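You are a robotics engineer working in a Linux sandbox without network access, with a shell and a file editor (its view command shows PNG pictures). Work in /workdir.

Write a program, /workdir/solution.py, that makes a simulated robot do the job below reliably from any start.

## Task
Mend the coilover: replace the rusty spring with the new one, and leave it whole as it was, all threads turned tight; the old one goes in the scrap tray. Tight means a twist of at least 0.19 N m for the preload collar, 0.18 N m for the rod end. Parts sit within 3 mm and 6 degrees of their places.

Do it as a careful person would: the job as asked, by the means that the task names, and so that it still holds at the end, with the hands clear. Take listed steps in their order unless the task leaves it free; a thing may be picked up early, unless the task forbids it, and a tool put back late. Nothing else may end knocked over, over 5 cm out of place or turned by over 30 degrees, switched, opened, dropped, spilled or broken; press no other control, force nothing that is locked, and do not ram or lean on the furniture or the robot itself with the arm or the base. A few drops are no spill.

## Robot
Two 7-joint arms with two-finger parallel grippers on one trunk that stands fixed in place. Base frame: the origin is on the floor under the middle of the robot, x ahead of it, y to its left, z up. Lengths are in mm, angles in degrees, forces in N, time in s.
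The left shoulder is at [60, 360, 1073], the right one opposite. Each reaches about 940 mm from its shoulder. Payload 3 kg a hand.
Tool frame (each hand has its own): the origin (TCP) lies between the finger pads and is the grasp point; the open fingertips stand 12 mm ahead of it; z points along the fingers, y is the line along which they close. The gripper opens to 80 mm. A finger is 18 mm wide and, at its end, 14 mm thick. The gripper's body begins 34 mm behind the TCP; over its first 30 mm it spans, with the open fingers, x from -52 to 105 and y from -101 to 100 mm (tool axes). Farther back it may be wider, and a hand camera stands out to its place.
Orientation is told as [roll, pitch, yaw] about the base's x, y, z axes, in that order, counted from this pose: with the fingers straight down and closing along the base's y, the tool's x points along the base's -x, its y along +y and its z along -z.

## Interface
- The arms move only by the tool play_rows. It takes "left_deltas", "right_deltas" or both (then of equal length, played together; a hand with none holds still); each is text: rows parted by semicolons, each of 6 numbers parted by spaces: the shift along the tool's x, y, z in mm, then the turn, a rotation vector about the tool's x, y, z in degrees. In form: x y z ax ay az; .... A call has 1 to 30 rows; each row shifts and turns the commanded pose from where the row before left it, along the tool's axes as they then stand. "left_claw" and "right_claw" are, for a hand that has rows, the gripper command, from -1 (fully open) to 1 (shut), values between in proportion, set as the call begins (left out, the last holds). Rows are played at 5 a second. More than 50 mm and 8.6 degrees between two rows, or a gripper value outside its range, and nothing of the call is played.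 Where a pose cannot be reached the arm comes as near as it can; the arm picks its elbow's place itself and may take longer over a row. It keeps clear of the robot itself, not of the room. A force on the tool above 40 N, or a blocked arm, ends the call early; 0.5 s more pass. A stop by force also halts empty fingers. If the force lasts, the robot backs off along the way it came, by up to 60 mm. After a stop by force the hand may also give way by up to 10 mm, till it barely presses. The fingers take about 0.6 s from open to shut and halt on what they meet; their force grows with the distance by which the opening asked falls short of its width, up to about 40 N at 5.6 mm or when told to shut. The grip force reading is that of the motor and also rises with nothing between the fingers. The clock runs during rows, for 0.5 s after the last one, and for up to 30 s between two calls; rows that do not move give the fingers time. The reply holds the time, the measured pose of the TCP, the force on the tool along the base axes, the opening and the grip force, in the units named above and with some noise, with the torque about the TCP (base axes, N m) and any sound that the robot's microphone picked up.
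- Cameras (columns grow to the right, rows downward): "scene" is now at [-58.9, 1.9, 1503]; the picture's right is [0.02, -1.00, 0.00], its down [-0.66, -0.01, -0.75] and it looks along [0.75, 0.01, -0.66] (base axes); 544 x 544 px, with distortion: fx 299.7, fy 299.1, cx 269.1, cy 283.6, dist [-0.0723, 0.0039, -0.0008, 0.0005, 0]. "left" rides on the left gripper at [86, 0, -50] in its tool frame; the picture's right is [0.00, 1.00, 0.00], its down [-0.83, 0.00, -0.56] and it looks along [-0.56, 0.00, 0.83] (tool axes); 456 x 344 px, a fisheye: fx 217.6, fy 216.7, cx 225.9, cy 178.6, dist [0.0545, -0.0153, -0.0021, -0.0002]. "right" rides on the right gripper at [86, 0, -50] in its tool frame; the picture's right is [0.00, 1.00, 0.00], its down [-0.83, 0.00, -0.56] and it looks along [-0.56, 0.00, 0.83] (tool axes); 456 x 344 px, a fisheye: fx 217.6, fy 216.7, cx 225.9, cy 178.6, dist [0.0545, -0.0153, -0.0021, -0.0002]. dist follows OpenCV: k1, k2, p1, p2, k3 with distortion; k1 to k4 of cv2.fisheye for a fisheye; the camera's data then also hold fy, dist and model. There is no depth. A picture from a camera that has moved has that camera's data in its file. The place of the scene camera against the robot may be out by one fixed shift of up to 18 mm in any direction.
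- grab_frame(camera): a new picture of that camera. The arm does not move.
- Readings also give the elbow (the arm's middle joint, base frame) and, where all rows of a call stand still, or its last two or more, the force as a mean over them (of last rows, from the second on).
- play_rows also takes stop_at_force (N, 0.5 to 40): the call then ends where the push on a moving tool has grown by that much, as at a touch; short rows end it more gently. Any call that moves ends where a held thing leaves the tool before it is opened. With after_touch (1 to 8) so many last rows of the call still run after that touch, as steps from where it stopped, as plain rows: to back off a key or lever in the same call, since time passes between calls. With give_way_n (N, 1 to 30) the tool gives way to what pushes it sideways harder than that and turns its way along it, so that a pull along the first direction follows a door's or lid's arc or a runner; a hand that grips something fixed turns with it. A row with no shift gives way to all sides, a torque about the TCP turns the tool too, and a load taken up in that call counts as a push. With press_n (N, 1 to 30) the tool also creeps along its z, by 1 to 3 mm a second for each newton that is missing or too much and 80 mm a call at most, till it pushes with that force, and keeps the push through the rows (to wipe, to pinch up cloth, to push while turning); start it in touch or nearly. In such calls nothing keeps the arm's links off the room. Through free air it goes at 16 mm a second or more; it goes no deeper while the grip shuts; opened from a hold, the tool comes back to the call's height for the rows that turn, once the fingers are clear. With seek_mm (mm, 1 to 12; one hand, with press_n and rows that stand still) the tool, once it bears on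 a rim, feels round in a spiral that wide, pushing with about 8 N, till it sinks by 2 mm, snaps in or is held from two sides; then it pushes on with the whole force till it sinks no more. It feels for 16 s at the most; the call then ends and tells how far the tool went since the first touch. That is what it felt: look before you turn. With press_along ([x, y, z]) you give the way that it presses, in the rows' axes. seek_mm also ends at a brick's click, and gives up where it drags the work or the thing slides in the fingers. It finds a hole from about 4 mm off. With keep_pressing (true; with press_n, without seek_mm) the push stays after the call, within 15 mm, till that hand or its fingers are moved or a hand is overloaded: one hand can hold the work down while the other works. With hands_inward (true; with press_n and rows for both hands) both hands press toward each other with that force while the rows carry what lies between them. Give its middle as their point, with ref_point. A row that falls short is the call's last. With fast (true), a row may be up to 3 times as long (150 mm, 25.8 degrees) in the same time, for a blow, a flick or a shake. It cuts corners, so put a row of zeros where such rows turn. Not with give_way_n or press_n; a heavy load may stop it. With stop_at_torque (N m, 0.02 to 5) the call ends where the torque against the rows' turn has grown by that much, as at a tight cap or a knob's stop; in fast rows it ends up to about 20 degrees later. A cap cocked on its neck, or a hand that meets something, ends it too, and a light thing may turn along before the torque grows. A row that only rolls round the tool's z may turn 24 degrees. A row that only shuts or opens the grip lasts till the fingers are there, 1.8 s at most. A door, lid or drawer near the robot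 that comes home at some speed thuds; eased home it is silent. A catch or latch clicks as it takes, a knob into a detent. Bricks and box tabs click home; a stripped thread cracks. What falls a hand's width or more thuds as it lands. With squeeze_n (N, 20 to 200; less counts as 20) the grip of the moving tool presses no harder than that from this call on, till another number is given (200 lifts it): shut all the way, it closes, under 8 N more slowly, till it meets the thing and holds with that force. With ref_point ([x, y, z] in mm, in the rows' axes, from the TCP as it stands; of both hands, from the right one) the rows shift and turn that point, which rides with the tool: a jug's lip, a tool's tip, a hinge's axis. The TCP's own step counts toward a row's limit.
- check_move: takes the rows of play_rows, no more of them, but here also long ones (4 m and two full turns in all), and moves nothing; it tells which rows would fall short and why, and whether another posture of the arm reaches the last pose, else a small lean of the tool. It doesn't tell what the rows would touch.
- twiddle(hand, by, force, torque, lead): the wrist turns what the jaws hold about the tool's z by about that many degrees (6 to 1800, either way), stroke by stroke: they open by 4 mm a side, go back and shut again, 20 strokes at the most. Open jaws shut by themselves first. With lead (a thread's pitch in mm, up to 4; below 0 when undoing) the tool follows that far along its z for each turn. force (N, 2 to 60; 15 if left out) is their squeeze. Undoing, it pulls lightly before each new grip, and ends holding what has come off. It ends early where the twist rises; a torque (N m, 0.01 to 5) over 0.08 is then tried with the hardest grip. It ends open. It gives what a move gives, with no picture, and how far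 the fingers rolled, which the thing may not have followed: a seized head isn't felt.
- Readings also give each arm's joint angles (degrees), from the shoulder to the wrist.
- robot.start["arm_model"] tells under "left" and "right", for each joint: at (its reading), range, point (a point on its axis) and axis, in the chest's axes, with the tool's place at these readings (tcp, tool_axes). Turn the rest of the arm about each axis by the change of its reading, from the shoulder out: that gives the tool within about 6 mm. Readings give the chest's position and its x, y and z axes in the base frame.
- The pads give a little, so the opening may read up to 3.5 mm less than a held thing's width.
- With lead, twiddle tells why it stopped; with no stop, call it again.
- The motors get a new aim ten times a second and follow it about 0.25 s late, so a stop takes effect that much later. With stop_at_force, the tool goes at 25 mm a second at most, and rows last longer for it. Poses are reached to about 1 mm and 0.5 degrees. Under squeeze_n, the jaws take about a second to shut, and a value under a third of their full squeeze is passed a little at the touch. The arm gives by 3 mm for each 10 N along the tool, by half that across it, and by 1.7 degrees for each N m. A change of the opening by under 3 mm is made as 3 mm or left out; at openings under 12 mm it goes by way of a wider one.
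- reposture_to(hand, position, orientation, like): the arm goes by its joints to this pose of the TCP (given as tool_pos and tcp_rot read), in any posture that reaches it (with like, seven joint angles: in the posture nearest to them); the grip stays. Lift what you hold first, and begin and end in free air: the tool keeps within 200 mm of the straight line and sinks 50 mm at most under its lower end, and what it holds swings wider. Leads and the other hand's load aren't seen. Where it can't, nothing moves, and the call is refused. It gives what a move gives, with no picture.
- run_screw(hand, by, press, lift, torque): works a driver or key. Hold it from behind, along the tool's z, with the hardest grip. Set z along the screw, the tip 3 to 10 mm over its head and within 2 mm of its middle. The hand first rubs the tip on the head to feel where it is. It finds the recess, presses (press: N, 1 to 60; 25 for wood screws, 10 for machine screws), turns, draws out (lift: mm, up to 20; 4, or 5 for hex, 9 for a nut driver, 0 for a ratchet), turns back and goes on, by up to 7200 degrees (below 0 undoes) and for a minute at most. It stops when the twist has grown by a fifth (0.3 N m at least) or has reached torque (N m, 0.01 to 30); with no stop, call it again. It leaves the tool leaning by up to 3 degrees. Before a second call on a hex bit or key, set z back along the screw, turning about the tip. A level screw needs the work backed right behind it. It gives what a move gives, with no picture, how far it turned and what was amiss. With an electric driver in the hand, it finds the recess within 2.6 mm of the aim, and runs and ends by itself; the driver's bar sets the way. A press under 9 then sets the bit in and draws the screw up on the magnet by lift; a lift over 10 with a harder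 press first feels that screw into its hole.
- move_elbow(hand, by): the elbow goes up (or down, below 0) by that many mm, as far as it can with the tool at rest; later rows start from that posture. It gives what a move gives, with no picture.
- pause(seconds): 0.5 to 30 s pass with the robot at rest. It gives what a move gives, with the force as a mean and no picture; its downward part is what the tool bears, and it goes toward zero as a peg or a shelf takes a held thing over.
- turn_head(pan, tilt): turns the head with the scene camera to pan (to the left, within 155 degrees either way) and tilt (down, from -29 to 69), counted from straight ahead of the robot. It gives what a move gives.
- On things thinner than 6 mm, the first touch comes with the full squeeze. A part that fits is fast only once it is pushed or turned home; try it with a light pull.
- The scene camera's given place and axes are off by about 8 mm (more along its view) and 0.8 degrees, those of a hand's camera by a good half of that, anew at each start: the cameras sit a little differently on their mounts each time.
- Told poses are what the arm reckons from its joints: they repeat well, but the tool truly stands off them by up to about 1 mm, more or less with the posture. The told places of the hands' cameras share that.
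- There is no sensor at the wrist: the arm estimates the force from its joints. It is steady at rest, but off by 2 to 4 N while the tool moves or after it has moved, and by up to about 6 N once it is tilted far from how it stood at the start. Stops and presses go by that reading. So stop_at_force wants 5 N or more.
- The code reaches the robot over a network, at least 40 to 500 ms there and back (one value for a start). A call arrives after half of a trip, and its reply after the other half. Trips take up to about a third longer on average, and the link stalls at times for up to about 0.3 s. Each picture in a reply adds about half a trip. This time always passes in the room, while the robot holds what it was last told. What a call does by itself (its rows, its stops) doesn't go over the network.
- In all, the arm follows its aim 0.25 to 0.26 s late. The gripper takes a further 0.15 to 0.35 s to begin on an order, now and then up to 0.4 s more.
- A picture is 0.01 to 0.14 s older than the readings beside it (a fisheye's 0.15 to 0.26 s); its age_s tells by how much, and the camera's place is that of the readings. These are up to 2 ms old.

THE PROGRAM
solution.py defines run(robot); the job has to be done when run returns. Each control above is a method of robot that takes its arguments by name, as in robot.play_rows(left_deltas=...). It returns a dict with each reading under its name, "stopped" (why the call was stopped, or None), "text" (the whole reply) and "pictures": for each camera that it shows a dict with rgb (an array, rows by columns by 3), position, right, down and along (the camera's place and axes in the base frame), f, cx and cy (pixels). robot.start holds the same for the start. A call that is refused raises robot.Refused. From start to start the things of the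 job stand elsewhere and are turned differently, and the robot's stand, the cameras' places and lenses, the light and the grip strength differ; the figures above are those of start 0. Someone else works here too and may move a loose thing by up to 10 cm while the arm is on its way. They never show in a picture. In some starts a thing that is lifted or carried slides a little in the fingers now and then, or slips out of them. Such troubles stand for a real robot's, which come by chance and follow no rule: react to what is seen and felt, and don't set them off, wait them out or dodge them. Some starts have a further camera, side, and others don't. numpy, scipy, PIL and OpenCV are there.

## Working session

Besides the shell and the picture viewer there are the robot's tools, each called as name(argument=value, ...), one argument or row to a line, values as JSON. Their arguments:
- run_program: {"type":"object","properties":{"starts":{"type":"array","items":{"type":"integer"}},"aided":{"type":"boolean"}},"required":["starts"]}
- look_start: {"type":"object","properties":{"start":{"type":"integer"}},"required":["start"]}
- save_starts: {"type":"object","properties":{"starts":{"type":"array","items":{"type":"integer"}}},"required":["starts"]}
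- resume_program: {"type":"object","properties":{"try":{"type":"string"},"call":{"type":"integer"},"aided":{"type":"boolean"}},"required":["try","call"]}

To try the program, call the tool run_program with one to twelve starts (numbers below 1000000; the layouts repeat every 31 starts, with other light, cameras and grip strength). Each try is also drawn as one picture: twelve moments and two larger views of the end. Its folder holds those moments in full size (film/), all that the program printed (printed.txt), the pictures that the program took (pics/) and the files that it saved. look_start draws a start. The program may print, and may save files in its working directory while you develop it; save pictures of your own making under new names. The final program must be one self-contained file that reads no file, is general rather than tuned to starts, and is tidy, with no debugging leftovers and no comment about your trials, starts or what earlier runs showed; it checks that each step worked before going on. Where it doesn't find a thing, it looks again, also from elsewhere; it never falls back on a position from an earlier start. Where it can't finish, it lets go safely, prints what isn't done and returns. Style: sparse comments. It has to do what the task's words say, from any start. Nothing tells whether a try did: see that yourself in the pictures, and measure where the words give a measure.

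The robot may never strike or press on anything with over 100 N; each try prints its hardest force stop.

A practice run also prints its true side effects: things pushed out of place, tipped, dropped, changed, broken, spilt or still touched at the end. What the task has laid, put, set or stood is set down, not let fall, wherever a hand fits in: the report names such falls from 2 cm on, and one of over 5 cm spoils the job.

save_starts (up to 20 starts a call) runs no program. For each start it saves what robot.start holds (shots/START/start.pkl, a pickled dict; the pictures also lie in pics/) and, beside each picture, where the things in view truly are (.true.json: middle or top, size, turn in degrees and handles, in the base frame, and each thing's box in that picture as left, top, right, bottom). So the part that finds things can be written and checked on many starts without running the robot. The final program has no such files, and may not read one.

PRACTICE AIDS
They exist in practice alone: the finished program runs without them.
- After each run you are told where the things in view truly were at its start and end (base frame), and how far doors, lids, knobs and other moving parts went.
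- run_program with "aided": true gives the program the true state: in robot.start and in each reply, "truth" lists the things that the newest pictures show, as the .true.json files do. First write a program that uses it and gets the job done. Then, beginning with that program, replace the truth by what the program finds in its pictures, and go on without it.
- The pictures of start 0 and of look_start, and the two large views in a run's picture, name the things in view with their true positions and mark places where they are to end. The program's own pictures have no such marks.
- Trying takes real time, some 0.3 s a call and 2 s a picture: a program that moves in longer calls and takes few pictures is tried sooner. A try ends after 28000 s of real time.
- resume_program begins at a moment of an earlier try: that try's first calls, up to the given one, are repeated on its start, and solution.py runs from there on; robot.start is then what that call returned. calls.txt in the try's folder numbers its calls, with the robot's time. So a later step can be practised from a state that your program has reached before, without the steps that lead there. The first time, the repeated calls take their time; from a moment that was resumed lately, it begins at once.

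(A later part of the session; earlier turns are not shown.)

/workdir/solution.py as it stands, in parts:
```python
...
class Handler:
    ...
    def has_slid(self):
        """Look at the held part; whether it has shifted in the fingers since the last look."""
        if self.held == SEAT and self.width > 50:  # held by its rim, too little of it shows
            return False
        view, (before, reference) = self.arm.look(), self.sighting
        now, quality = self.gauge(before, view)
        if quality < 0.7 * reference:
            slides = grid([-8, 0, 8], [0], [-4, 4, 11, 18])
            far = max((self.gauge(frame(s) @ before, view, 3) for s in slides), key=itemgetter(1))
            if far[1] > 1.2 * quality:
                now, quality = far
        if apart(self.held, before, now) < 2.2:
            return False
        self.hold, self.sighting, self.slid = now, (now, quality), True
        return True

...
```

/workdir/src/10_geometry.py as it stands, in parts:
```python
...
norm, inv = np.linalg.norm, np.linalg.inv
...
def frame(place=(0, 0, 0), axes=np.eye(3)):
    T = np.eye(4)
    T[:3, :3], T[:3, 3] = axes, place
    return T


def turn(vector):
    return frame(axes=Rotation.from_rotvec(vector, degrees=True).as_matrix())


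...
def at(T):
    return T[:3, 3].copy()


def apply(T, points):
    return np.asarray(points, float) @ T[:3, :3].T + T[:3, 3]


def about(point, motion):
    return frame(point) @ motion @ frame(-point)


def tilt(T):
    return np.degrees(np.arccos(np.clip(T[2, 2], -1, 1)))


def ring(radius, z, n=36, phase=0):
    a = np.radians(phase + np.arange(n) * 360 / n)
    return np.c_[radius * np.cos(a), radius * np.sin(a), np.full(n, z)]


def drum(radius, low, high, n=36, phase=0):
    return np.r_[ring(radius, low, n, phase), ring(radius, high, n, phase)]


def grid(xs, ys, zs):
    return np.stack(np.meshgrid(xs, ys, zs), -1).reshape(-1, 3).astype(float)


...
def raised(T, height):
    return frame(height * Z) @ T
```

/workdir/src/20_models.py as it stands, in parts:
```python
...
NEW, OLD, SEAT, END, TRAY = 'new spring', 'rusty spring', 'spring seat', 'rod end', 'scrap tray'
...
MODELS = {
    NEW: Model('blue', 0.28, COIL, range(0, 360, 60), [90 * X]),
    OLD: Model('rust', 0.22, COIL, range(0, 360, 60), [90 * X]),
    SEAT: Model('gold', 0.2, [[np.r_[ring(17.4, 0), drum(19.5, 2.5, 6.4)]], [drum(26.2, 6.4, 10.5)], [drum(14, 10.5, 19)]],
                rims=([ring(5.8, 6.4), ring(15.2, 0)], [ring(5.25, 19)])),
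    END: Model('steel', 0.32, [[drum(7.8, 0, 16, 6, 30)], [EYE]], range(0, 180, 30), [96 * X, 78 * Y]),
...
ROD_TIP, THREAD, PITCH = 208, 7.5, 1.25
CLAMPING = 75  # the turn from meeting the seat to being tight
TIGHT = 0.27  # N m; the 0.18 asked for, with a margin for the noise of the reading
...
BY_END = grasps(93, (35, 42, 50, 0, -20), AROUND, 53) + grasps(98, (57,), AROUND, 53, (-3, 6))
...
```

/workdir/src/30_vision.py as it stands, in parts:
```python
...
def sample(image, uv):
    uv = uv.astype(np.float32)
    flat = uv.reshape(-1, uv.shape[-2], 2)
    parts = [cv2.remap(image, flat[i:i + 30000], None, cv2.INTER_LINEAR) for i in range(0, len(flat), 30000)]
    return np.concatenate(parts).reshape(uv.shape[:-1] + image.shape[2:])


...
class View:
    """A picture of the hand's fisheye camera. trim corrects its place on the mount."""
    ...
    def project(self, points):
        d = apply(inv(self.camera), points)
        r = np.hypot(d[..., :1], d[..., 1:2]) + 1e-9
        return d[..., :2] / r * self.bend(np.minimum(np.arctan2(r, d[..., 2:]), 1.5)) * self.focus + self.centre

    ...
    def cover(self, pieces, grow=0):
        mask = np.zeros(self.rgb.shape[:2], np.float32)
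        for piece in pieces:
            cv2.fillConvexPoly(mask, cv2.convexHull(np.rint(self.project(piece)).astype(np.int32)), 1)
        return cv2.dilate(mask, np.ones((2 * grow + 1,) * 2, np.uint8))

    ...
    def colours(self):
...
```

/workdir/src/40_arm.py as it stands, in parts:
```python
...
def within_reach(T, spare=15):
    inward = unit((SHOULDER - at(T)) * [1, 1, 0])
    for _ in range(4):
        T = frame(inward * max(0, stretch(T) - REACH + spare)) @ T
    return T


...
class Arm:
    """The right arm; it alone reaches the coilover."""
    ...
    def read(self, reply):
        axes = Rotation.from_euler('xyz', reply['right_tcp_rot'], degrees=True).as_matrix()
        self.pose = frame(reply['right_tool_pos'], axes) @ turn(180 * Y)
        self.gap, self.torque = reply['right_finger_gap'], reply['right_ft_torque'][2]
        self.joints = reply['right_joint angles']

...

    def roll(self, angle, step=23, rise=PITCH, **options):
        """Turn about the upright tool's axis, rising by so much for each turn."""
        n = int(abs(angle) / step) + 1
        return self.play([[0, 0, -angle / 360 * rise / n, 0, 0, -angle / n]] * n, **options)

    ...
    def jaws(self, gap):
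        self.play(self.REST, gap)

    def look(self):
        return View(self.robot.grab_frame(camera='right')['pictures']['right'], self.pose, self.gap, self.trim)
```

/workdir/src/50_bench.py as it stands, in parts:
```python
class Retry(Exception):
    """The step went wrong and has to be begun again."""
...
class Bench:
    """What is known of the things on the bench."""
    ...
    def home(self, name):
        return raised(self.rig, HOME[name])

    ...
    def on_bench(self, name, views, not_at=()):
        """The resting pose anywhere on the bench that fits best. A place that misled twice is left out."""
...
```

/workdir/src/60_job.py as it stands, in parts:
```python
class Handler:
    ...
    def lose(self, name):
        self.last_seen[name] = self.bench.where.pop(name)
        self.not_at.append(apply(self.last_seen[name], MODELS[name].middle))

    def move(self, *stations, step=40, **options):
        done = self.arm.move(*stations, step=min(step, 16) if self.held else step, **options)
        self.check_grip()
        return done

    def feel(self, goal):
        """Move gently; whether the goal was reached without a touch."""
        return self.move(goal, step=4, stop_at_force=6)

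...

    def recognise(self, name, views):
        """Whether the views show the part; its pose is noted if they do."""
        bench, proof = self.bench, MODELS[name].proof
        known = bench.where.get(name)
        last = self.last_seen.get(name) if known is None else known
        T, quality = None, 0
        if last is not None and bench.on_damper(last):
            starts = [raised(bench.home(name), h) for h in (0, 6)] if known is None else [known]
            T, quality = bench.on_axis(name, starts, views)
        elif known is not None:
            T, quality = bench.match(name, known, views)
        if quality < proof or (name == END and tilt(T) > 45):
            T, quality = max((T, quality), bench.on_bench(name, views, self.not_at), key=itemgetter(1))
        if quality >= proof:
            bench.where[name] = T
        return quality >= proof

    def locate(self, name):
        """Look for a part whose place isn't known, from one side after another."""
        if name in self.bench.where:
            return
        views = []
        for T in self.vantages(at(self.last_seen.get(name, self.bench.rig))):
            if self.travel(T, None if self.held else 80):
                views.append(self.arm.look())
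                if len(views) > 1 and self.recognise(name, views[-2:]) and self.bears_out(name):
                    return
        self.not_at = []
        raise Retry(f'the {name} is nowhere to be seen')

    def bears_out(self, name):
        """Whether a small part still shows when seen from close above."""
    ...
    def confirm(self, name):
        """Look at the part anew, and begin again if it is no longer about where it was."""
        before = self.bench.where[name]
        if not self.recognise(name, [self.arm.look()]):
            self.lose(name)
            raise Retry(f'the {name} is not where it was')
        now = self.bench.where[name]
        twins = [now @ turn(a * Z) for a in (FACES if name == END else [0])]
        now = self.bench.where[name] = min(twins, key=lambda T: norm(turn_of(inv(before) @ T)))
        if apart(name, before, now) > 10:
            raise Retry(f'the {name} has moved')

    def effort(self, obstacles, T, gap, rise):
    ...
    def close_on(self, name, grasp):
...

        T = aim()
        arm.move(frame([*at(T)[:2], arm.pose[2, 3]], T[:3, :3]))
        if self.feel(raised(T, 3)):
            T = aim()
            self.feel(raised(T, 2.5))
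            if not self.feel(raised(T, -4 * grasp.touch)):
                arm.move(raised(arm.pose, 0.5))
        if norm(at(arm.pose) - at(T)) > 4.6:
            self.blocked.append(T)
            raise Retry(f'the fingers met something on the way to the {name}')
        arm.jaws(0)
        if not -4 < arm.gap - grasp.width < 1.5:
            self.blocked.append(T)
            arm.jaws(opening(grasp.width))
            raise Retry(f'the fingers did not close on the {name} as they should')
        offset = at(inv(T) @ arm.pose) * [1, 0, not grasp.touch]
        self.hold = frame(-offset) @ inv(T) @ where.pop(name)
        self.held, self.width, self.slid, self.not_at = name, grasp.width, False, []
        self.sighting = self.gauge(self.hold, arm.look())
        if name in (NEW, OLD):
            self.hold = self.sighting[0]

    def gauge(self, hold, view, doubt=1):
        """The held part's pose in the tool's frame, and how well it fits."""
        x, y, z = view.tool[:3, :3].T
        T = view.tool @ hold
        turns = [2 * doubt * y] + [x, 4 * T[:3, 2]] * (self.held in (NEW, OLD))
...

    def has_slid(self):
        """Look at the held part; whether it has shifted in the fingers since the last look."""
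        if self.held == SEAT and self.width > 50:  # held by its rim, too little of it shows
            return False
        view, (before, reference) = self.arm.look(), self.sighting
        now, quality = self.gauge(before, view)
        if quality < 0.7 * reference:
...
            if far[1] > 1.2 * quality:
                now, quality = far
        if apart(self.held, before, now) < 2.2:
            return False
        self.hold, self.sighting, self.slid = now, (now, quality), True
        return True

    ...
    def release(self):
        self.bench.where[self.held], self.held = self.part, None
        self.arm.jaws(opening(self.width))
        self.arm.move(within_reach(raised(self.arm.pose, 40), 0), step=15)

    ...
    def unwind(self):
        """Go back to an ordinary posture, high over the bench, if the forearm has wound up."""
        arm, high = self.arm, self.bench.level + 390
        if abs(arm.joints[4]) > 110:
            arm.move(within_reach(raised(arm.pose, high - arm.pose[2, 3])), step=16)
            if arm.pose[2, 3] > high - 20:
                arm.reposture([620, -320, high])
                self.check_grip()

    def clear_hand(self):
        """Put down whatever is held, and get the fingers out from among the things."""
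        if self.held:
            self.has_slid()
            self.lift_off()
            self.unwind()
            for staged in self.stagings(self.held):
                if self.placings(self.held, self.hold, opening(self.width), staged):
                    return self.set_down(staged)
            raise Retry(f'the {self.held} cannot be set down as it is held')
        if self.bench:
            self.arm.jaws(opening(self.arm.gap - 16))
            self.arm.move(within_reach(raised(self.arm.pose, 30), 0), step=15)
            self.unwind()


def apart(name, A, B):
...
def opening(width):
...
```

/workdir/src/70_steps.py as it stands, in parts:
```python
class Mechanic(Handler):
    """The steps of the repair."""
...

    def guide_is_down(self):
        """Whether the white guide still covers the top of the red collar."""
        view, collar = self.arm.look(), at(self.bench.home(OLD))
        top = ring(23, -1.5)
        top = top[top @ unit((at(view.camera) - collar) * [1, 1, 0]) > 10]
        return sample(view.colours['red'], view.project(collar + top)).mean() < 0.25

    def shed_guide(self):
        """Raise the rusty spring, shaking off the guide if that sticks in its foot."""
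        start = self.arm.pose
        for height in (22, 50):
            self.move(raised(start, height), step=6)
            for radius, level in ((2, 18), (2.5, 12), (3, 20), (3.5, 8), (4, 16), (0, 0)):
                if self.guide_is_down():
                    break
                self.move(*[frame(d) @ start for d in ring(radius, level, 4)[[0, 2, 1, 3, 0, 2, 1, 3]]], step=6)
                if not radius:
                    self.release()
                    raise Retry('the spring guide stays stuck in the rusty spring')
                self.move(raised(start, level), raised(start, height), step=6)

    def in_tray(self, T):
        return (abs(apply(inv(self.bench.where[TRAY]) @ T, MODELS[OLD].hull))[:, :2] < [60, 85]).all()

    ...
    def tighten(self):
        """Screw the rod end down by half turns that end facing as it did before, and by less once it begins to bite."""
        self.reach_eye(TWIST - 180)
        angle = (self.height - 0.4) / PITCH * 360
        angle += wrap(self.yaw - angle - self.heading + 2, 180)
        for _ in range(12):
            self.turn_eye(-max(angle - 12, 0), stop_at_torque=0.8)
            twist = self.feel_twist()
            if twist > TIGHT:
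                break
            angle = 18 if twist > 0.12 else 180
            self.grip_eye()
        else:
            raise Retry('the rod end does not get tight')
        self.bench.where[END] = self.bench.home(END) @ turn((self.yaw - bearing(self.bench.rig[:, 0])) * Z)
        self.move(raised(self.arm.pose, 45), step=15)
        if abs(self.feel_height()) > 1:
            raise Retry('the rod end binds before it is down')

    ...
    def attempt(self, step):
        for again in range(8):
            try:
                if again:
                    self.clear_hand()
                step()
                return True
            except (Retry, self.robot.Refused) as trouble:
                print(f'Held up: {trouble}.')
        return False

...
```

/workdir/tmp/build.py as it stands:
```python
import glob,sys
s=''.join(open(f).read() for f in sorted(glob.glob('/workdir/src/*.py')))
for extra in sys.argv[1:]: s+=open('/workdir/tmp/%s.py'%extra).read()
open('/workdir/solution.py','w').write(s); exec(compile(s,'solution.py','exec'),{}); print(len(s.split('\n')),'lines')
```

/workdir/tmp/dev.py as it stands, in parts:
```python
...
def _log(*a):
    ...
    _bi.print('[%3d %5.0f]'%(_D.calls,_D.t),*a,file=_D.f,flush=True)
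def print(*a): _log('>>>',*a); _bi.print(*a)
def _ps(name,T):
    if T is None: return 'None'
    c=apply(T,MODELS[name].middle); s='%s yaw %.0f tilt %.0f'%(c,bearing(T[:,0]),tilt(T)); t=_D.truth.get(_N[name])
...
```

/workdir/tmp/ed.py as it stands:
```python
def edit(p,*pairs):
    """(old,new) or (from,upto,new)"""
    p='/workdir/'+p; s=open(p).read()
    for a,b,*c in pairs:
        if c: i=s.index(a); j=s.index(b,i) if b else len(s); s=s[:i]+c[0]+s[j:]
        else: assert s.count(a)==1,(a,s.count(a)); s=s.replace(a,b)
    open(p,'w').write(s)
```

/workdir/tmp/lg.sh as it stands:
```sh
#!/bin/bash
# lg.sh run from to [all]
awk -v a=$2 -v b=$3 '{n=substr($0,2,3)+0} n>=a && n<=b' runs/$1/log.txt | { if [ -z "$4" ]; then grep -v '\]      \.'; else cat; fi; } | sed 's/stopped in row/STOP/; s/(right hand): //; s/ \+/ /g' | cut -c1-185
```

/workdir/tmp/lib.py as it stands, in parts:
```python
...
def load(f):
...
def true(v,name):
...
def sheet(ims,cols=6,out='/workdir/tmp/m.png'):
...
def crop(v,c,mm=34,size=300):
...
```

```bash
cd /workdir; tmp/lg.sh 026_start2 33 43 all| grep -v 'free_spot' | cut -c1-150; python3 - <<'E'
exec(open('tmp/ed.py').read())
edit('src/60_job.py',
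("""            slides = grid([-8, 0, 8], [0], [-4, 4, 11, 18])
            far = max((self.gauge(frame(s) @ before, view, 3) for s in slides), key=itemgetter(1))
""","""            slides = [frame(shift) for shift in grid([-8, 0, 8], [0], [-4, 4, 11, 18])]
            slides += [about(5 * Z, turn(angle * Y)) for angle in range(-63, 64, 9)]
            far = max((self.gauge(slide @ before, view, 3) for slide in slides), key=itemgetter(1))
"""))
E
cat > tmp/t5.py <<'E'
exec(open('/workdir/tmp/lib.py').read())
m=Mechanic.__new__(Mechanic); m.held=NEW; m.width=53
fs=sorted(glob.glob('runs/026_start2/*.pkl')); k=[i for i,f in enumerate(fs) if 'close_on' in f][1]
v0=load(fs[k]); t=true(v0,NEW)
d,bb,trim=pickle.load(open('runs/026_start2/state_017.pk','rb')); b=Bench(bb['rig']); b.__dict__.update(bb)
T,q=b.on_bench(NEW,[load(fs[k-1])]); m.sighting=m.gauge(inv(v0.tool)@T,v0); m.hold=m.sighting[0]; print(q,m.sighting[1])
for f in fs[k+1:k+4]:
    v=load(f); m.arm=type('A',(),dict(look=lambda:v,pose=v.tool)); t0=time.time(); print(f,m.has_slid(),m.sighting[1],apply(m.part,MODELS[NEW].middle),tilt(m.part),true(v,NEW),time.time()-t0)
E
python3 tmp/t5.py
```

```text
[ 33 382] . [631.4, -120.4, 772.5] [0.1, 33.0, 19.1] F [-0.1, -0.2, 1.4] Tz -0.15 gap 79.9 q [22 57 0 73 1 83 3]
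[ 34 384] . [631.4, -120.4, 772.6] [0.0, 33.0, 19.1] F [-0.1, 0.4, 1.4] Tz -0.1 gap 52.9 q [22 57 0 73 1 83 3]
[ 35 384] look 009_close_on
[ 35 384] gauge q 0.69 [79.4 -0.2 59.3] turn [-0.1 -0.1 -0.9] [ 588.8 -134.6 766.2] yaw -70 tilt 90 ERR [-1.2 0.4 -0.8] (yaw -70 tilt 90)
[ 36 386] . [631.8, -120.6, 797.6] [0.0, 33.0, 19.1] F [0.4, 1.1, -1.2] Tz -0.2 gap 52.9 q [22 54 0 74 1 85 3]
[ 38 393] . [761.9, -124.8, 1066.0] [-15.7, -36.2, -15.4] F [-1.3, 0.4, -2.8] Tz -0.05 gap 51.9 q [ 38 28 -16 89 -36 52 65]
[ 39 395] . [801.6, -126.6, 1055.5] [1.6, -56.7, -33.9] F [0.4, -1.7, -2.2] Tz 0.07 gap 51.7 q [ 44 34 -27 90 -55 39 98]
[ 40 395] look 010_has_slid
[ 40 395] gauge q 0.06 [77.8 -0.2 62.4] turn [-0.7 -2.9 -0.4] [ 808. -129.3 1010.1] yaw -59 tilt 3 ERR [-21. 15.7 -6.9] (yaw -61 tilt 27)
[ 40 395] has_slid True hold [73.8 0.7 77.9] [ 818.4 -135.6 1004.8] yaw -56 tilt 6 ERR [-10.6 9.4 -12.2] (yaw -61 tilt 27)
[ 42 398] . [793.7, -124.9, 1064.2] [-0.4, -50.8, -21.4] F [0.7, -0.3, -3.2] Tz -0.07 gap 51.7 q [ 39 29 -22 94 -51 30 84]
[ 43 398] look 011_has_slid
[ 43 398] gauge q 0.12 [73.7 0.3 78.2] turn [-0.3 -0.4 -0.5] [ 806.4 -129.7 1011.6] yaw -44 tilt 1 ERR [-12.6 7.3 -11.4] (yaw -48 tilt 20)
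[ 43 398] has_slid False hold [73.8 0.7 77.9] [ 806.6 -129.5 1011.8] yaw -45 tilt 0 ERR [-12.4 7.5 -11.2] (yaw -48 tilt 20)
0.4625691925660609 0.49352044839625775
runs/026_start2/010_has_slid.pkl True 0.4834269866803261 [ 826.03 -142.48 1021.58] 26.687708271852543 (array([ 829., -145., 1017.]), -61.0, 27) 1.2973392009735107
runs/026_start2/011_has_slid.pkl False 0.4834269866803261 [ 817.04 -135.18 1027.48] 20.861249397671568 (array([ 819., -137., 1023.]), -48.0, 20) 0.04976987838745117
runs/026_start2/012_has_slid.pkl False 0.4834269866803261 [ 817.88 -135.65  986.32] 20.704700812325157 (array([ 820., -138.,  982.]), -48.0, 20) 0.0546722412109375
```

```bash
cd /workdir; python3 tmp/build.py dev
```

```text
1387 lines
```

run_program(
  starts=[0,3,5,10,11,6],
  aided=true,
)

```text
start 0: the program ran to its end; ended at 513 s after 303 calls; force stops 0; side effects: none; picture: runs/027_start0/film.png
truly, at the start (base frame, mm): damper middle [808.0, -130.0, 850.0], turned -90.0 degrees; spring guide middle [808.0, -130.0, 822.0], turned -89.0 degrees; bump stop middle [808.0, -130.0, 893.0], turned -90.0 degrees; spring middle [689.0, -189.0, 793.0], turned 127.0 degrees; top spring seat middle [808.0, -130.0, 929.0], turned -90.0 degrees; preload collar middle [808.0, -130.0, 810.0], turned -90.0 degrees; rod end middle [808.0, -130.0, 960.0], turned -90.0 degrees; rusty spring middle [808.0, -130.0, 872.0], turned -90.0 degrees; scrap top [822.0, 85.0, 744.0], turned -90.0 degrees
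truly, at the end (base frame, mm): damper middle [808.0, -130.0, 850.0], turned -93.0 degrees; spring guide middle [808.0, -131.0, 822.0], turned -93.0 degrees; bump stop middle [808.0, -130.0, 894.0], turned -96.0 degrees; spring middle [808.0, -131.0, 872.0], turned 123.0 degrees; top spring seat middle [808.0, -131.0, 929.0], turned -107.0 degrees; preload collar middle [808.0, -130.0, 810.0], turned -93.0 degrees; rod end middle [808.0, -130.0, 960.0], turned 88.0 degrees; rusty spring middle [814.0, 63.0, 797.0], turned -82.0 degrees; scrap top [822.0, 85.0, 744.0], turned -90.0 degrees
The coilover is mended.

start 3: the program ran to its end; ended at 405 s after 269 calls; force stops 0; side effects: none; picture: runs/027_start3/film.png
truly, at the start (base frame, mm): damper middle [808.0, -130.0, 850.0], turned -90.0 degrees; bump stop middle [808.0, -130.0, 893.0], turned -90.0 degrees; spring middle [680.0, -213.0, 793.0], turned -76.0 degrees; top spring seat middle [808.0, -130.0, 929.0], turned -90.0 degrees; preload collar middle [808.0, -130.0, 810.0], turned -90.0 degrees; rod end middle [808.0, -130.0, 960.0], turned -90.0 degrees; rusty spring middle [808.0, -130.0, 872.0], turned -90.0 degrees; scrap top [822.0, 85.0, 744.0], turned -90.0 degrees
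truly, at the end (base frame, mm): damper middle [808.0, -130.0, 850.0], turned -88.0 degrees; spring guide middle [809.0, -130.0, 822.0], turned -85.0 degrees; bump stop middle [808.0, -130.0, 894.0], turned -86.0 degrees; spring middle [809.0, -130.0, 872.0], turned -62.0 degrees; top spring seat middle [808.0, -130.0, 929.0], turned -78.0 degrees; preload collar middle [808.0, -130.0, 810.0], turned -88.0 degrees; rod end middle [633.0, -60.0, 761.0], turned -150.0 degrees; rusty spring middle [812.0, 63.0, 797.0], turned -76.0 degrees; scrap top [822.0, 85.0, 744.0], turned -90.0 degrees
Held up: the rod end has moved.
Held up: the fingers met something on the way to the rod end.
Held up: the rod end has moved.
Held up: the fingers did not close on the rod end as they should.
Held up: the fingers did not close on the rod end as they should.
Held up: the fingers did not close on the rod end as they should.
Held up: the fingers did not close on the rod end as they should.
Held up: the fingers did not close on the rod end as they should.
Not done: refit and tighten the rod end.

start 5: the program ran to its end; ended at 471 s after 300 calls; force stops 0; side effects: none; picture: runs/027_start5/film.png
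truly, at the start (base frame, mm): damper middle [808.0, -130.0, 850.0], turned -90.0 degrees; spring guide middle [808.0, -130.0, 822.0], turned -89.0 degrees; bump stop middle [808.0, -130.0, 893.0], turned -90.0 degrees; spring middle [688.0, -59.0, 793.0], turned -58.0 degrees; top spring seat middle [808.0, -130.0, 929.0], turned -90.0 degrees; preload collar middle [808.0, -130.0, 810.0], turned -90.0 degrees; rod end middle [808.0, -130.0, 960.0], turned -90.0 degrees; rusty spring middle [808.0, -130.0, 872.0], turned -90.0 degrees; scrap top [822.0, 85.0, 744.0], turned -90.0 degrees
truly, at the end (base frame, mm): damper middle [808.0, -130.0, 850.0], turned -93.0 degrees; spring guide middle [807.0, -130.0, 822.0], turned -90.0 degrees; bump stop middle [808.0, -130.0, 894.0], turned -99.0 degrees; spring middle [808.0, -130.0, 872.0], turned -71.0 degrees; top spring seat middle [808.0, -130.0, 929.0], turned -68.0 degrees; preload collar middle [808.0, -130.0, 810.0], turned -93.0 degrees; rod end middle [808.0, -130.0, 960.0], turned 90.0 degrees; rusty spring middle [814.0, 64.0, 797.0], turned -150.0 degrees; scrap top [822.0, 85.0, 744.0], turned -90.0 degrees
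The coilover is mended.

start 10: the program ran to its end; ended at 546 s after 377 calls; force stops 0; side effects: none; picture: runs/027_start10/film.png
truly, at the start (base frame, mm): damper middle [808.0, -130.0, 850.0], turned -90.0 degrees; spring guide middle [808.0, -130.0, 822.0], turned -89.0 degrees; bump stop middle [808.0, -130.0, 893.0], turned -90.0 degrees; spring middle [827.0, -311.0, 793.0], turned -68.0 degrees; top spring seat middle [808.0, -130.0, 929.0], turned -90.0 degrees; preload collar middle [808.0, -130.0, 810.0], turned -90.0 degrees; rod end middle [808.0, -130.0, 960.0], turned -90.0 degrees; rusty spring middle [808.0, -130.0, 872.0], turned -90.0 degrees; scrap top [822.0, 85.0, 744.0], turned -90.0 degrees
truly, at the end (base frame, mm): damper middle [808.0, -131.0, 850.0], turned -93.0 degrees; spring guide middle [807.0, -130.0, 822.0], turned -85.0 degrees; bump stop middle [808.0, -131.0, 894.0], turned -92.0 degrees; spring middle [808.0, -130.0, 872.0], turned -54.0 degrees; top spring seat middle [808.0, -130.0, 929.0], turned -174.0 degrees; preload collar middle [808.0, -131.0, 810.0], turned -93.0 degrees; rod end middle [808.0, -131.0, 960.0], turned 88.0 degrees; rusty spring middle [814.0, 63.0, 797.0], turned -71.0 degrees; scrap top [822.0, 85.0, 744.0], turned -90.0 degrees
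Held up: the spring seat slipped out of the fingers.
Held up: the rod end slipped out of the fingers.
The coilover is mended.

start 11: the program ran to its end; ended at 480 s after 317 calls; force stops 0; side effects: none; picture: runs/027_start11/film.png
truly, at the start (base frame, mm): damper middle [808.0, -130.0, 850.0], turned -90.0 degrees; spring guide middle [808.0, -130.0, 822.0], turned -89.0 degrees; bump stop middle [808.0, -130.0, 893.0], turned -90.0 degrees; spring middle [840.0, -296.0, 793.0], turned 46.0 degrees; top spring seat middle [808.0, -130.0, 929.0], turned -90.0 degrees; preload collar middle [808.0, -130.0, 810.0], turned -90.0 degrees; rod end middle [808.0, -130.0, 960.0], turned -90.0 degrees; rusty spring middle [808.0, -130.0, 872.0], turned -90.0 degrees; scrap top [822.0, 85.0, 744.0], turned -90.0 degrees
truly, at the end (base frame, mm): damper middle [808.0, -131.0, 850.0], turned -93.0 degrees; spring guide middle [808.0, -131.0, 822.0], turned -93.0 degrees; bump stop middle [808.0, -131.0, 894.0], turned -93.0 degrees; spring middle [808.0, -131.0, 872.0], turned 49.0 degrees; top spring seat middle [808.0, -131.0, 929.0], turned -77.0 degrees; preload collar middle [808.0, -131.0, 810.0], turned -93.0 degrees; rod end middle [808.0, -131.0, 960.0], turned 70.0 degrees; rusty spring middle [812.0, 63.0, 797.0], turned -78.0 degrees; scrap top [822.0, 85.0, 744.0], turned -90.0 degrees
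The coilover is mended.

start 6: the program ran to its end; ended at 624 s after 338 calls; force stops 0; side effects: none; picture: runs/027_start6/film.png
truly, at the start (base frame, mm): damper middle [808.0, -180.0, 850.0], turned -90.0 degrees; bump stop middle [808.0, -180.0, 893.0], turned -90.0 degrees; spring middle [922.0, -318.0, 793.0], turned 36.0 degrees; top spring seat middle [808.0, -180.0, 929.0], turned -90.0 degrees; preload collar middle [808.0, -180.0, 810.0], turned -90.0 degrees; rod end middle [808.0, -180.0, 960.0], turned -90.0 degrees; rusty spring middle [808.0, -180.0, 872.0], turned -90.0 degrees; scrap top [822.0, 35.0, 744.0], turned -90.0 degrees
truly, at the end (base frame, mm): damper middle [808.0, -180.0, 850.0], turned -88.0 degrees; spring guide middle [810.0, 15.0, 750.0], turned -173.0 degrees; bump stop middle [808.0, -180.0, 894.0], turned -88.0 degrees; spring middle [808.0, -179.0, 869.0], turned 48.0 degrees; top spring seat middle [689.0, -350.0, 749.0], turned -87.0 degrees; preload collar middle [808.0, -180.0, 810.0], turned -88.0 degrees; rod end middle [629.0, -91.0, 761.0], turned -150.0 degrees; rusty spring middle [810.0, 16.0, 800.0], turned -16.0 degrees; scrap top [822.0, 35.0, 744.0], turned -90.0 degrees
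Held up: the rusty spring does not come to rest where it should.
Held up: the new spring does not sit in its place.
Held up: the new spring does not sit in its place.
Held up: the new spring is not where it was.
Held up: the new spring is not where it was.
Held up: the new spring does not sit in its place.
Held up: the new spring does not sit in its place.
Held up: the new spring is not where it was.
Held up: the new spring is not where it was.
Not done: fit the new spring; refit the spring seat; refit and tighten the rod end.
```

```bash
cd /workdir; grep -n "STEP" runs/027_start3/log.txt | cut -c1-60; tmp/lg.sh 027_start3 185 240 | grep -v 'free_spot' | cut -c1-140 | head -50; grep -h "feel_twist\|guide_is_down\|feel_height" runs/027_start{0,5,10,11,6}/log.txt | grep -v look
```

```text
1:[  0     0] =====STEP stow_left_arm
3:[  1     2] =====STEP survey
28:[ 26    41] =====STEP remove_end
106:[ 95   158] =====STEP remove_seat
136:[115   186] =====STEP scrap_spring
180:[144   220] =====STEP <lambda>
212:[166   254] =====STEP <lambda>
241:[188   287] =====STEP refit_end
339:[265   399] =====STEP clear_hand
342:[267   402] =====STEP <lambda>
[185 285] lower -0.7
[188 287] look 042_confirm
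[188 287] on_axis spring seat q 0.40 [ 807.5 -129.6 928. ] yaw 16 tilt 0 ERR [-0.5 0.4 -1. ] (yaw -78 tilt 0)
[188 287] =====STEP refit_end
[191 291] close_on rod end grasp [ 0. 0. 31.5] lean 0 twist -41
[192 291] look 043_confirm
[192 291] match rod end q 0.53 [632.6 -59.4 759.8] yaw 33 tilt 0 ERR [-0.4 0.6 -1.2] (yaw -150 tilt 0)
[195 296] look 044_confirm
[195 296] match rod end q 0.32 [632.4 -59.2 759.8] yaw 34 tilt 0 ERR [-0.6 0.8 -1.2] (yaw -150 tilt 0)
[195 296] on_bench rod end q 0.35 [672.1 -36. 749.5] yaw -160 tilt 78 ERR [ 39.1 24. -11.5] (yaw -150 tilt 0)
[195 296] >>> Held up: the rod end has moved.
[199 301] close_on rod end grasp [ 2.2 0. 33.1] lean 32 twist -51
[201 305] >>> Held up: the fingers met something on the way to the rod end.
[206 316] close_on rod end grasp [ 1.6 -0. 33.5] lean 46 twist 130
[207 316] look 045_confirm
[207 316] match rod end q 0.01 [669.5 -37.3 749.5] yaw 19 tilt 78 ERR [ 36.5 22.7 -11.5] (yaw -150 tilt 0)
[207 316] on_bench rod end q 0.50 [606.4 -72.3 745.6] yaw -61 tilt 96 ERR [-26.6 -12.3 -15.4] (yaw -150 tilt 0)
[207 316] >>> Held up: the rod end has moved.
[214 333] close_on rod end grasp [ 0. 9.6 29.9] lean 34 twist -42
[221 343] >>> Held up: the fingers did not close on the rod end as they should.
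[225 347] close_on rod end grasp [ 0. 9.6 29.9] lean 34 twist -42
[232 358] >>> Held up: the fingers did not close on the rod end as they should.
[236 361] close_on rod end grasp [ 0. 9.6 29.9] lean 34 twist -42
[ 26    47]    feel_height 0.9
[ 30    60]    feel_height 0.0
[127   227]    guide_is_down (np.False_, [807.0, -130.0, 844.0])
[130   232]    guide_is_down (np.True_, [807.0, -131.0, 823.0])
[132   235]    guide_is_down (np.True_, [807.0, -131.0, 823.0])
[222   377]    feel_height 7.3
[279   477]    feel_twist -0.02 yaw -93 h 0.43
[294   496]    feel_twist 0.33 yaw -93 h -0.20
[299   506]    feel_height -0.2
[ 26    44]    feel_height 1.8
[ 30    55]    feel_height -0.3
[128   213]    guide_is_down (np.True_, [808.0, -131.0, 822.0])
[130   215]    guide_is_down (np.True_, [808.0, -131.0, 822.0])
[219   344]    feel_height 7.2
[276   437]    feel_twist 0.03 yaw -91 h 0.36
[291   455]    feel_twist 0.45 yaw -91 h -0.27
[296   465]    feel_height -0.4
[ 26    42]    feel_height 1.2
[ 30    53]    feel_height -0.2
[138   212]    guide_is_down (np.False_, None)
[141   216]    guide_is_down (np.True_, None)
[143   218]    guide_is_down (np.True_, None)
[296   428]    feel_height 7.2
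[353   515]    feel_twist -0.03 yaw -93 h 0.33
[368   531]    feel_twist 0.36 yaw -93 h -0.29
[373   541]    feel_height -0.4
[ 26    42]    feel_height 0.7
[ 30    55]    feel_height -0.0
[127   216]    guide_is_down (np.False_, [808.0, -131.0, 844.0])
[130   220]    guide_is_down (np.True_, [809.0, -131.0, 823.0])
[132   222]    guide_is_down (np.True_, [809.0, -131.0, 823.0])
[221   348]    feel_height 7.2
[278   436]    feel_twist 0.01 yaw -93 h 0.33
[293   452]    feel_twist 0.23 yaw -93 h -0.30
[308   467]    feel_twist 0.49 yaw 69 h -0.36
[313   475]    feel_height -0.4
[ 26    50]    feel_height 0.7
[ 30    62]    feel_height -0.1
[127   241]    guide_is_down (np.True_, [808.0, -180.0, 844.0])
[129   244]    guide_is_down (np.True_, [808.0, -180.0, 871.0])
```

```bash
cd /workdir; cat > tmp/t6.py <<'E'
exec(open('/workdir/tmp/lib.py').read())
ims=[]
for s in (6,0,10,11,5,3):
    st=sorted(glob.glob('runs/027_start%d/state_*.pk'%s))[3]; d,bb,trim=pickle.load(open(st,'rb')); b=Bench(bb['rig'])
    for f in sorted(glob.glob('runs/027_start%d/*guide_is_down.pkl'%s)):
        v=load(f); ims.append(crop(v,at(b.home(OLD))+12*Z,48,300))
sheet(ims,5)
E
python3 tmp/t6.py; tmp/lg.sh 027_start6 114 131 all | cut -c1-150
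```

```text
[114 220] . [690.1, -350.1, 762.6] [-0.2, 0.0, 2.2] F [1.0, 0.4, -1.2] Tz 0.06 gap 43.9 q [ -7 42 8 107 -11 32 6]
[115 222] . [690.7, -350.2, 802.5] [-0.1, 0.0, 2.2] F [2.3, 0.5, 0.5] Tz -0.26 gap 43.9 q [ -8 37 9 108 -10 35 5]
[115 222] =====STEP scrap_spring
[117 227] . [803.8, -186.2, 957.2] [-0.6, -57.1, 60.6] F [-1.2, -0.1, -1.5] Tz -0.21 gap 80.0 q [-40 58 61 99 14 15 -82]
[117 227] close_on rusty spring grasp [-3.3 -5.8 98.8] lean 57 twist 4
[118 227] look 021_confirm
[118 227] on_axis rusty spring q 0.38 [ 808.5 -180.4 872.6] yaw -61 tilt 0 ERR [0.5 0.6 0.6] (yaw -88 tilt 0)
[119 229] . [805.4, -185.6, 957.3] [0.3, -56.9, 59.9] F [-0.7, 0.1, -0.6] Tz -0.19 gap 80.0 q [-39 58 61 99 14 16 -81]
[120 232] . [805.3, -185.5, 920.4] [0.3, -56.9, 59.9] F [-2.1, 0.2, -0.7] Tz -0.25 gap 80.0 q [-38 62 60 98 13 14 -83]
[121 232] look 022_confirm
[121 232] on_axis rusty spring q 0.33 [ 808.5 -180.5 872.9] yaw -63 tilt 0 ERR [0.5 0.5 0.9] (yaw -88 tilt 0)
[122 235] . [805.4, -186.5, 920.2] [-0.5, -57.1, 61.1] F [-1.8, -0.3, -1.0] Tz -0.23 gap 80.0 q [-39 62 60 98 13 14 -84]
[123 236] . [805.4, -186.5, 918.0] [0.3, -56.9, 59.9] F [-1.6, -0.1, -2.0] Tz -0.24 gap 80.0 q [-38 62 60 98 13 14 -83]
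[124 238] . [805.3, -186.3, 918.0] [0.1, -56.9, 60.1] F [-2.1, 0.0, -2.0] Tz -0.24 gap 52.7 q [-38 62 60 98 13 14 -83]
[125 238] look 023_close_on
[125 238] gauge q 0.33 [80.1 -0. 59.1] turn [1.1 0.9 0.8] [ 808.6 -180.5 872.7] yaw -64 tilt 1 ERR [-0.4 0.5 0.7] (yaw -88 tilt 0)
[126 241] . [805.3, -186.0, 939.5] [0.2, -56.9, 60.0] F [-1.1, -0.2, -3.8] Tz -0.25 gap 52.7 q [-39 60 60 98 13 15 -82]
[127 241] look 024_guide_is_down
[127 241] guide_is_down (np.True_, [808.0, -180.0, 844.0])
[128 244] . [805.0, -186.9, 967.7] [0.1, -56.9, 60.0] F [-0.3, -0.2, -3.3] Tz -0.22 gap 52.7 q [-40 57 61 99 14 16 -80]
[129 244] look 025_guide_is_down
[129 244] guide_is_down (np.True_, [808.0, -180.0, 871.0])
[130 248] . [804.6, -186.9, 1056.9] [0.2, -56.9, 60.0] F [-2.4, 0.2, -2.3] Tz -0.43 gap 52.7 q [-42 48 64 98 15 23 -74]
```

View /workdir/tmp/m.png

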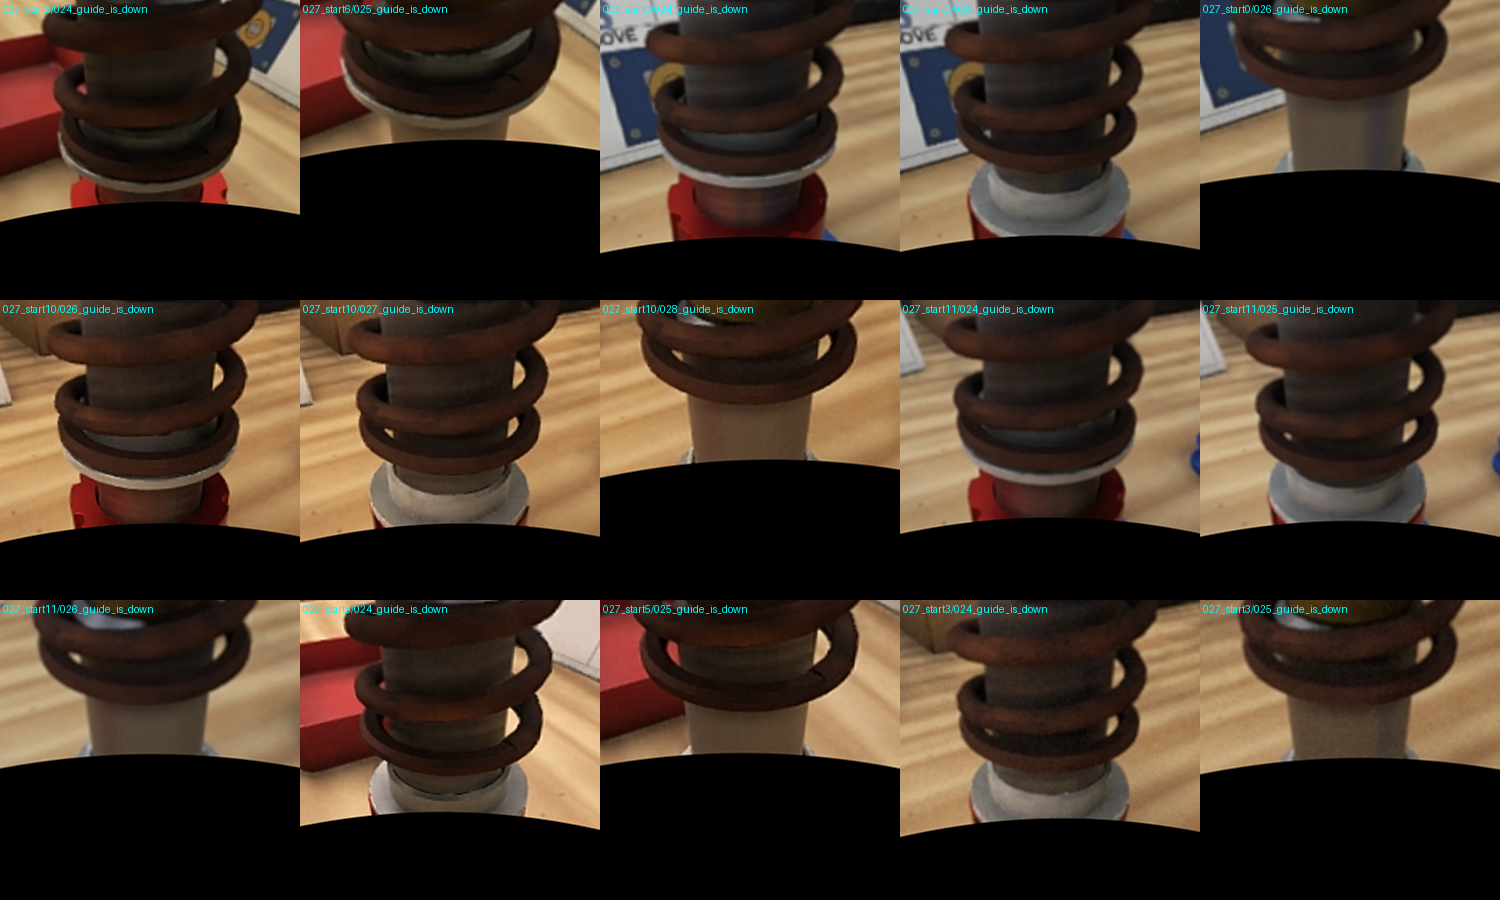

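```bash
cd /workdir; cat > tmp/t6.py <<'E'
exec(open('/workdir/tmp/lib.py').read())
for r in ['027_start%d'%s for s in (6,0,10,11,5,3)]+['019_start1','019_start4','016_start2']:
    st=sorted(glob.glob('runs/%s/state_*.pk'%r))[3]; d,bb,trim=pickle.load(open(st,'rb')); b=Bench(bb['rig'])
    for f in sorted(glob.glob('runs/%s/*guide_is_down.pkl'%r))[:-1]:
        view=load(f); part=raised(b.home(OLD),22)
        top=view.project(apply(b.home(OLD),[ring(r,-1.5,72) for r in (21,23,25)]))
        shown=sample(view.clear*(1-view.cover([apply(part,drum(28.5,-3,40))])),top)
        print(f,'%.0f red %.2f steel %.2f'%(shown.sum(),(shown*sample(view.colours['red'],top)).sum()/shown.sum(),(shown*sample(view.colours['steel'],top)).sum()/shown.sum()),view.centre)
E
python3 tmp/t6.py
```

```text
runs/027_start6/024_guide_is_down.pkl 36 red 0.96 steel 0.00 [225.4 178.1]
runs/027_start0/024_guide_is_down.pkl 122 red 0.90 steel 0.00 [225.4 178.1]
runs/027_start0/025_guide_is_down.pkl 118 red 0.00 steel 0.95 [225.4 178.1]
runs/027_start10/026_guide_is_down.pkl 80 red 0.95 steel 0.00 [225.4 178.1]
runs/027_start10/027_guide_is_down.pkl 80 red 0.00 steel 1.00 [225.4 178.1]
runs/027_start11/024_guide_is_down.pkl 67 red 0.90 steel 0.01 [225.4 178.1]
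runs/027_start11/025_guide_is_down.pkl 75 red 0.00 steel 0.90 [225.4 178.1]
runs/027_start5/024_guide_is_down.pkl 55 red 0.00 steel 0.99 [225.4 178.1]
runs/027_start3/024_guide_is_down.pkl 67 red 0.00 steel 1.00 [225.4 178.1]
runs/019_start1/024_guide_is_down.pkl 129 red 0.00 steel 1.00 [225.4 178.1]
runs/019_start4/024_guide_is_down.pkl 130 red 0.00 steel 0.98 [225.4 178.1]
runs/016_start2/029_guide_is_down.pkl 106 red 0.00 steel 0.93 [225.4 178.1]
```

```bash
cd /workdir; cat > tmp/t7.py <<'E'
exec(open('/workdir/tmp/lib.py').read())
for k in range(16):
    s=pickle.load(open('shots/%d/start.pkl'%k,'rb')); a=Arm(type('R',(),dict(start=s))); v=View(s['pictures']['right'],a.pose,80,np.zeros(6)); C=inv(a.pose)@v.told
    out=[]
    for h in (8,12,16,19,22):
        T=raised(BY_END[120].pose,h); v.camera=T@C
        top=v.project(np.array([ring(r,-1.5,72) for r in (21,23,25)]))
        out.append(int(sample(v.clear*0+(1-v.cover([drum(28.5,-3,40)+h*Z])),top).sum()))
    print(k,at(C),'pitch %.1f'%np.degrees(np.arctan2(-C[0,2],C[2,2])),v.focus,v.centre,v.rgb.shape,out)
E
python3 tmp/t7.py
```

```text
0 [ 86.91   0.1  -49.75] pitch 34.1 [217.6 216.7] [225.4 178.1] (344, 456, 3) [47, 81, 96, 90, 79]
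1 [ 85.5    0.05 -49.7 ] pitch 34.2 [217.6 216.7] [225.4 178.1] (344, 456, 3) [42, 79, 84, 71, 64]
2 [ 86.9    0.55 -49.4 ] pitch 34.2 [217.6 216.7] [225.4 178.1] (344, 456, 3) [43, 81, 94, 89, 77]
3 [ 86.5  -0.9 -50.2] pitch 34.2 [217.6 216.7] [225.4 178.1] (344, 456, 3) [46, 80, 92, 86, 75]
4 [ 86.6    0.25 -49.9 ] pitch 34.2 [217.6 216.7] [225.4 178.1] (344, 456, 3) [45, 81, 92, 85, 75]
5 [ 85.6   0.5 -49.8] pitch 34.2 [217.6 216.7] [225.4 178.1] (344, 456, 3) [41, 81, 86, 74, 68]
6 [ 85.4   0.2 -49.9] pitch 34.3 [217.6 216.7] [225.4 178.1] (344, 456, 3) [41, 80, 83, 69, 64]
7 [ 86.2   0.4 -49.8] pitch 34.3 [217.6 216.7] [225.4 178.1] (344, 456, 3) [42, 80, 90, 78, 71]
8 [ 86.71   0.5  -49.85] pitch 34.1 [217.6 216.7] [225.4 178.1] (344, 456, 3) [42, 81, 94, 89, 78]
9 [ 87.1   -0.49 -50.  ] pitch 34.2 [217.6 216.7] [225.4 178.1] (344, 456, 3) [45, 80, 96, 90, 79]
10 [ 86.9   0.  -49.9] pitch 34.1 [217.6 216.7] [225.4 178.1] (344, 456, 3) [48, 81, 96, 90, 79]
11 [ 86.39  -0.5  -49.75] pitch 34.2 [217.6 216.7] [225.4 178.1] (344, 456, 3) [43, 80, 91, 82, 71]
12 [ 85.7   -0.65 -49.8 ] pitch 34.2 [217.6 216.7] [225.4 178.1] (344, 456, 3) [41, 80, 86, 75, 69]
13 [ 85.8   0.6 -49.5] pitch 34.2 [217.6 216.7] [225.4 178.1] (344, 456, 3) [44, 79, 87, 74, 69]
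14 [ 85.81   0.9  -49.55] pitch 34.3 [217.6 216.7] [225.4 178.1] (344, 456, 3) [41, 80, 85, 74, 69]
15 [ 86.3    0.75 -49.7 ] pitch 34.1 [217.6 216.7] [225.4 178.1] (344, 456, 3) [42, 80, 91, 82, 71]
```

```bash
cd /workdir; python3 - <<'E'
exec(open('tmp/ed.py').read())
edit('src/70_steps.py',
("    def guide_is_down(","    def in_tray(",'''    def guide_is_down(self):
        """Whether the white guide, and not the red collar, shows beneath the raised spring."""
        view = self.arm.look()
        top = view.project(apply(self.bench.home(OLD), [ring(radius, -1.5, 72) for radius in (21, 23, 25)]))
        shown = sample(view.clear * (1 - view.cover([apply(self.part, drum(28.5, -3, 40))])), top)
        white, red = ((shown * sample(view.colours[colour], top)).sum() for colour in ('steel', 'red'))
        return white > 3 * red + 0.2 * shown.sum()

    def shed_guide(self):
        """Raise the rusty spring a little, and shake off the guide if that sticks in its foot."""
        start = self.arm.pose
        for radius, level in ((0, 16), (2, 18), (2.5, 12), (3, 20), (3.5, 8), (4, 16)):
            shake = [frame(shift) @ start for shift in ring(radius, level, 4)[[0, 2, 1, 3] * 2] if radius]
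            self.move(*shake, raised(start, 16), step=6)
            if self.guide_is_down():
                return
        self.feel(start)
        self.release()
        raise Retry('the spring guide stays stuck in the rusty spring')

'''),
("for again in range(8):","for again in range(12):"),
("except (Retry, self.robot.Refused) as trouble:","except Exception as trouble:"))
edit('src/20_models.py',("CLAMPING = 75 ","CLAMPING = 83 "))
edit('src/60_job.py',
("def recognise(self, name, views):","def recognise(self, name, views, strictness=1):"),
("        if quality < proof or (name == END","    def locate(","""        seen = quality >= strictness * proof
        if not seen or (name == END and tilt(T) > 45):
            other, rival = bench.on_bench(name, views, self.not_at)
            if rival >= max(proof, quality):
                T, seen = other, True
        if seen:
            bench.where[name] = T
        return seen

"""),
("""        if not self.recognise(name, [self.arm.look()]):
            self.lose(name)
            raise Retry(f'the {name} is not where it was')""","""        if not self.recognise(name, [self.arm.look()], 0.65):
            self.lose(name)
            raise Retry(f'the {name} is not where it was')"""),
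("""> 10:
            raise Retry(f'the {name} has moved')""","""> 10:
            self.arm.move(within_reach(raised(self.arm.pose, 30), 0), step=15)
            self.bears_out(name)
            raise Retry(f'the {name} has moved')"""),
("""        if norm(at(arm.pose) - at(T)) > 4.6:
""","        offset =","""        arrived = norm(at(arm.pose) - at(T)) < 4.6
        if arrived:
            arm.jaws(0)
        if not arrived or not -4 < arm.gap - grasp.width < 1.5:
            arm.jaws(opening(grasp.width))
            self.blocked.append(T)
            self.lose(name)
            raise Retry(f'the fingers did not get their grip on the {name}')
"""))
edit('tmp/dev.py',("def print(*a): _log('>>>',*a); _bi.print(*a)","""def print(*a):
    _log('>>>',*a); _bi.print(*a)
    if _sys.exc_info()[0] not in (None,Retry): _bi.print('EXC',_tb.format_exc()[-700:])"""))
s=open('src/60_job.py').read()
s=s.replace("self.arm.move(within_reach(raised(self.arm.pose, 30), 0), step=15)","self.arm.rise(30)").replace("self.arm.move(within_reach(raised(self.arm.pose, 40), 0), step=15)","self.arm.rise(40)").replace("arm.move(within_reach(raised(arm.pose, high - arm.pose[2, 3])), step=16)","arm.rise(high - arm.pose[2, 3])")
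open('src/60_job.py','w').write(s)
edit('src/40_arm.py',("    def roll(","    def roll(","""    def rise(self, height):
        self.move(within_reach(raised(self.pose, height), 0), step=15)

"""))
edit('src/70_steps.py',("self.move(raised(self.arm.pose, 45), step=15)","self.arm.rise(45)"))
E
python3 tmp/build.py dev
```

```text
1396 lines
```

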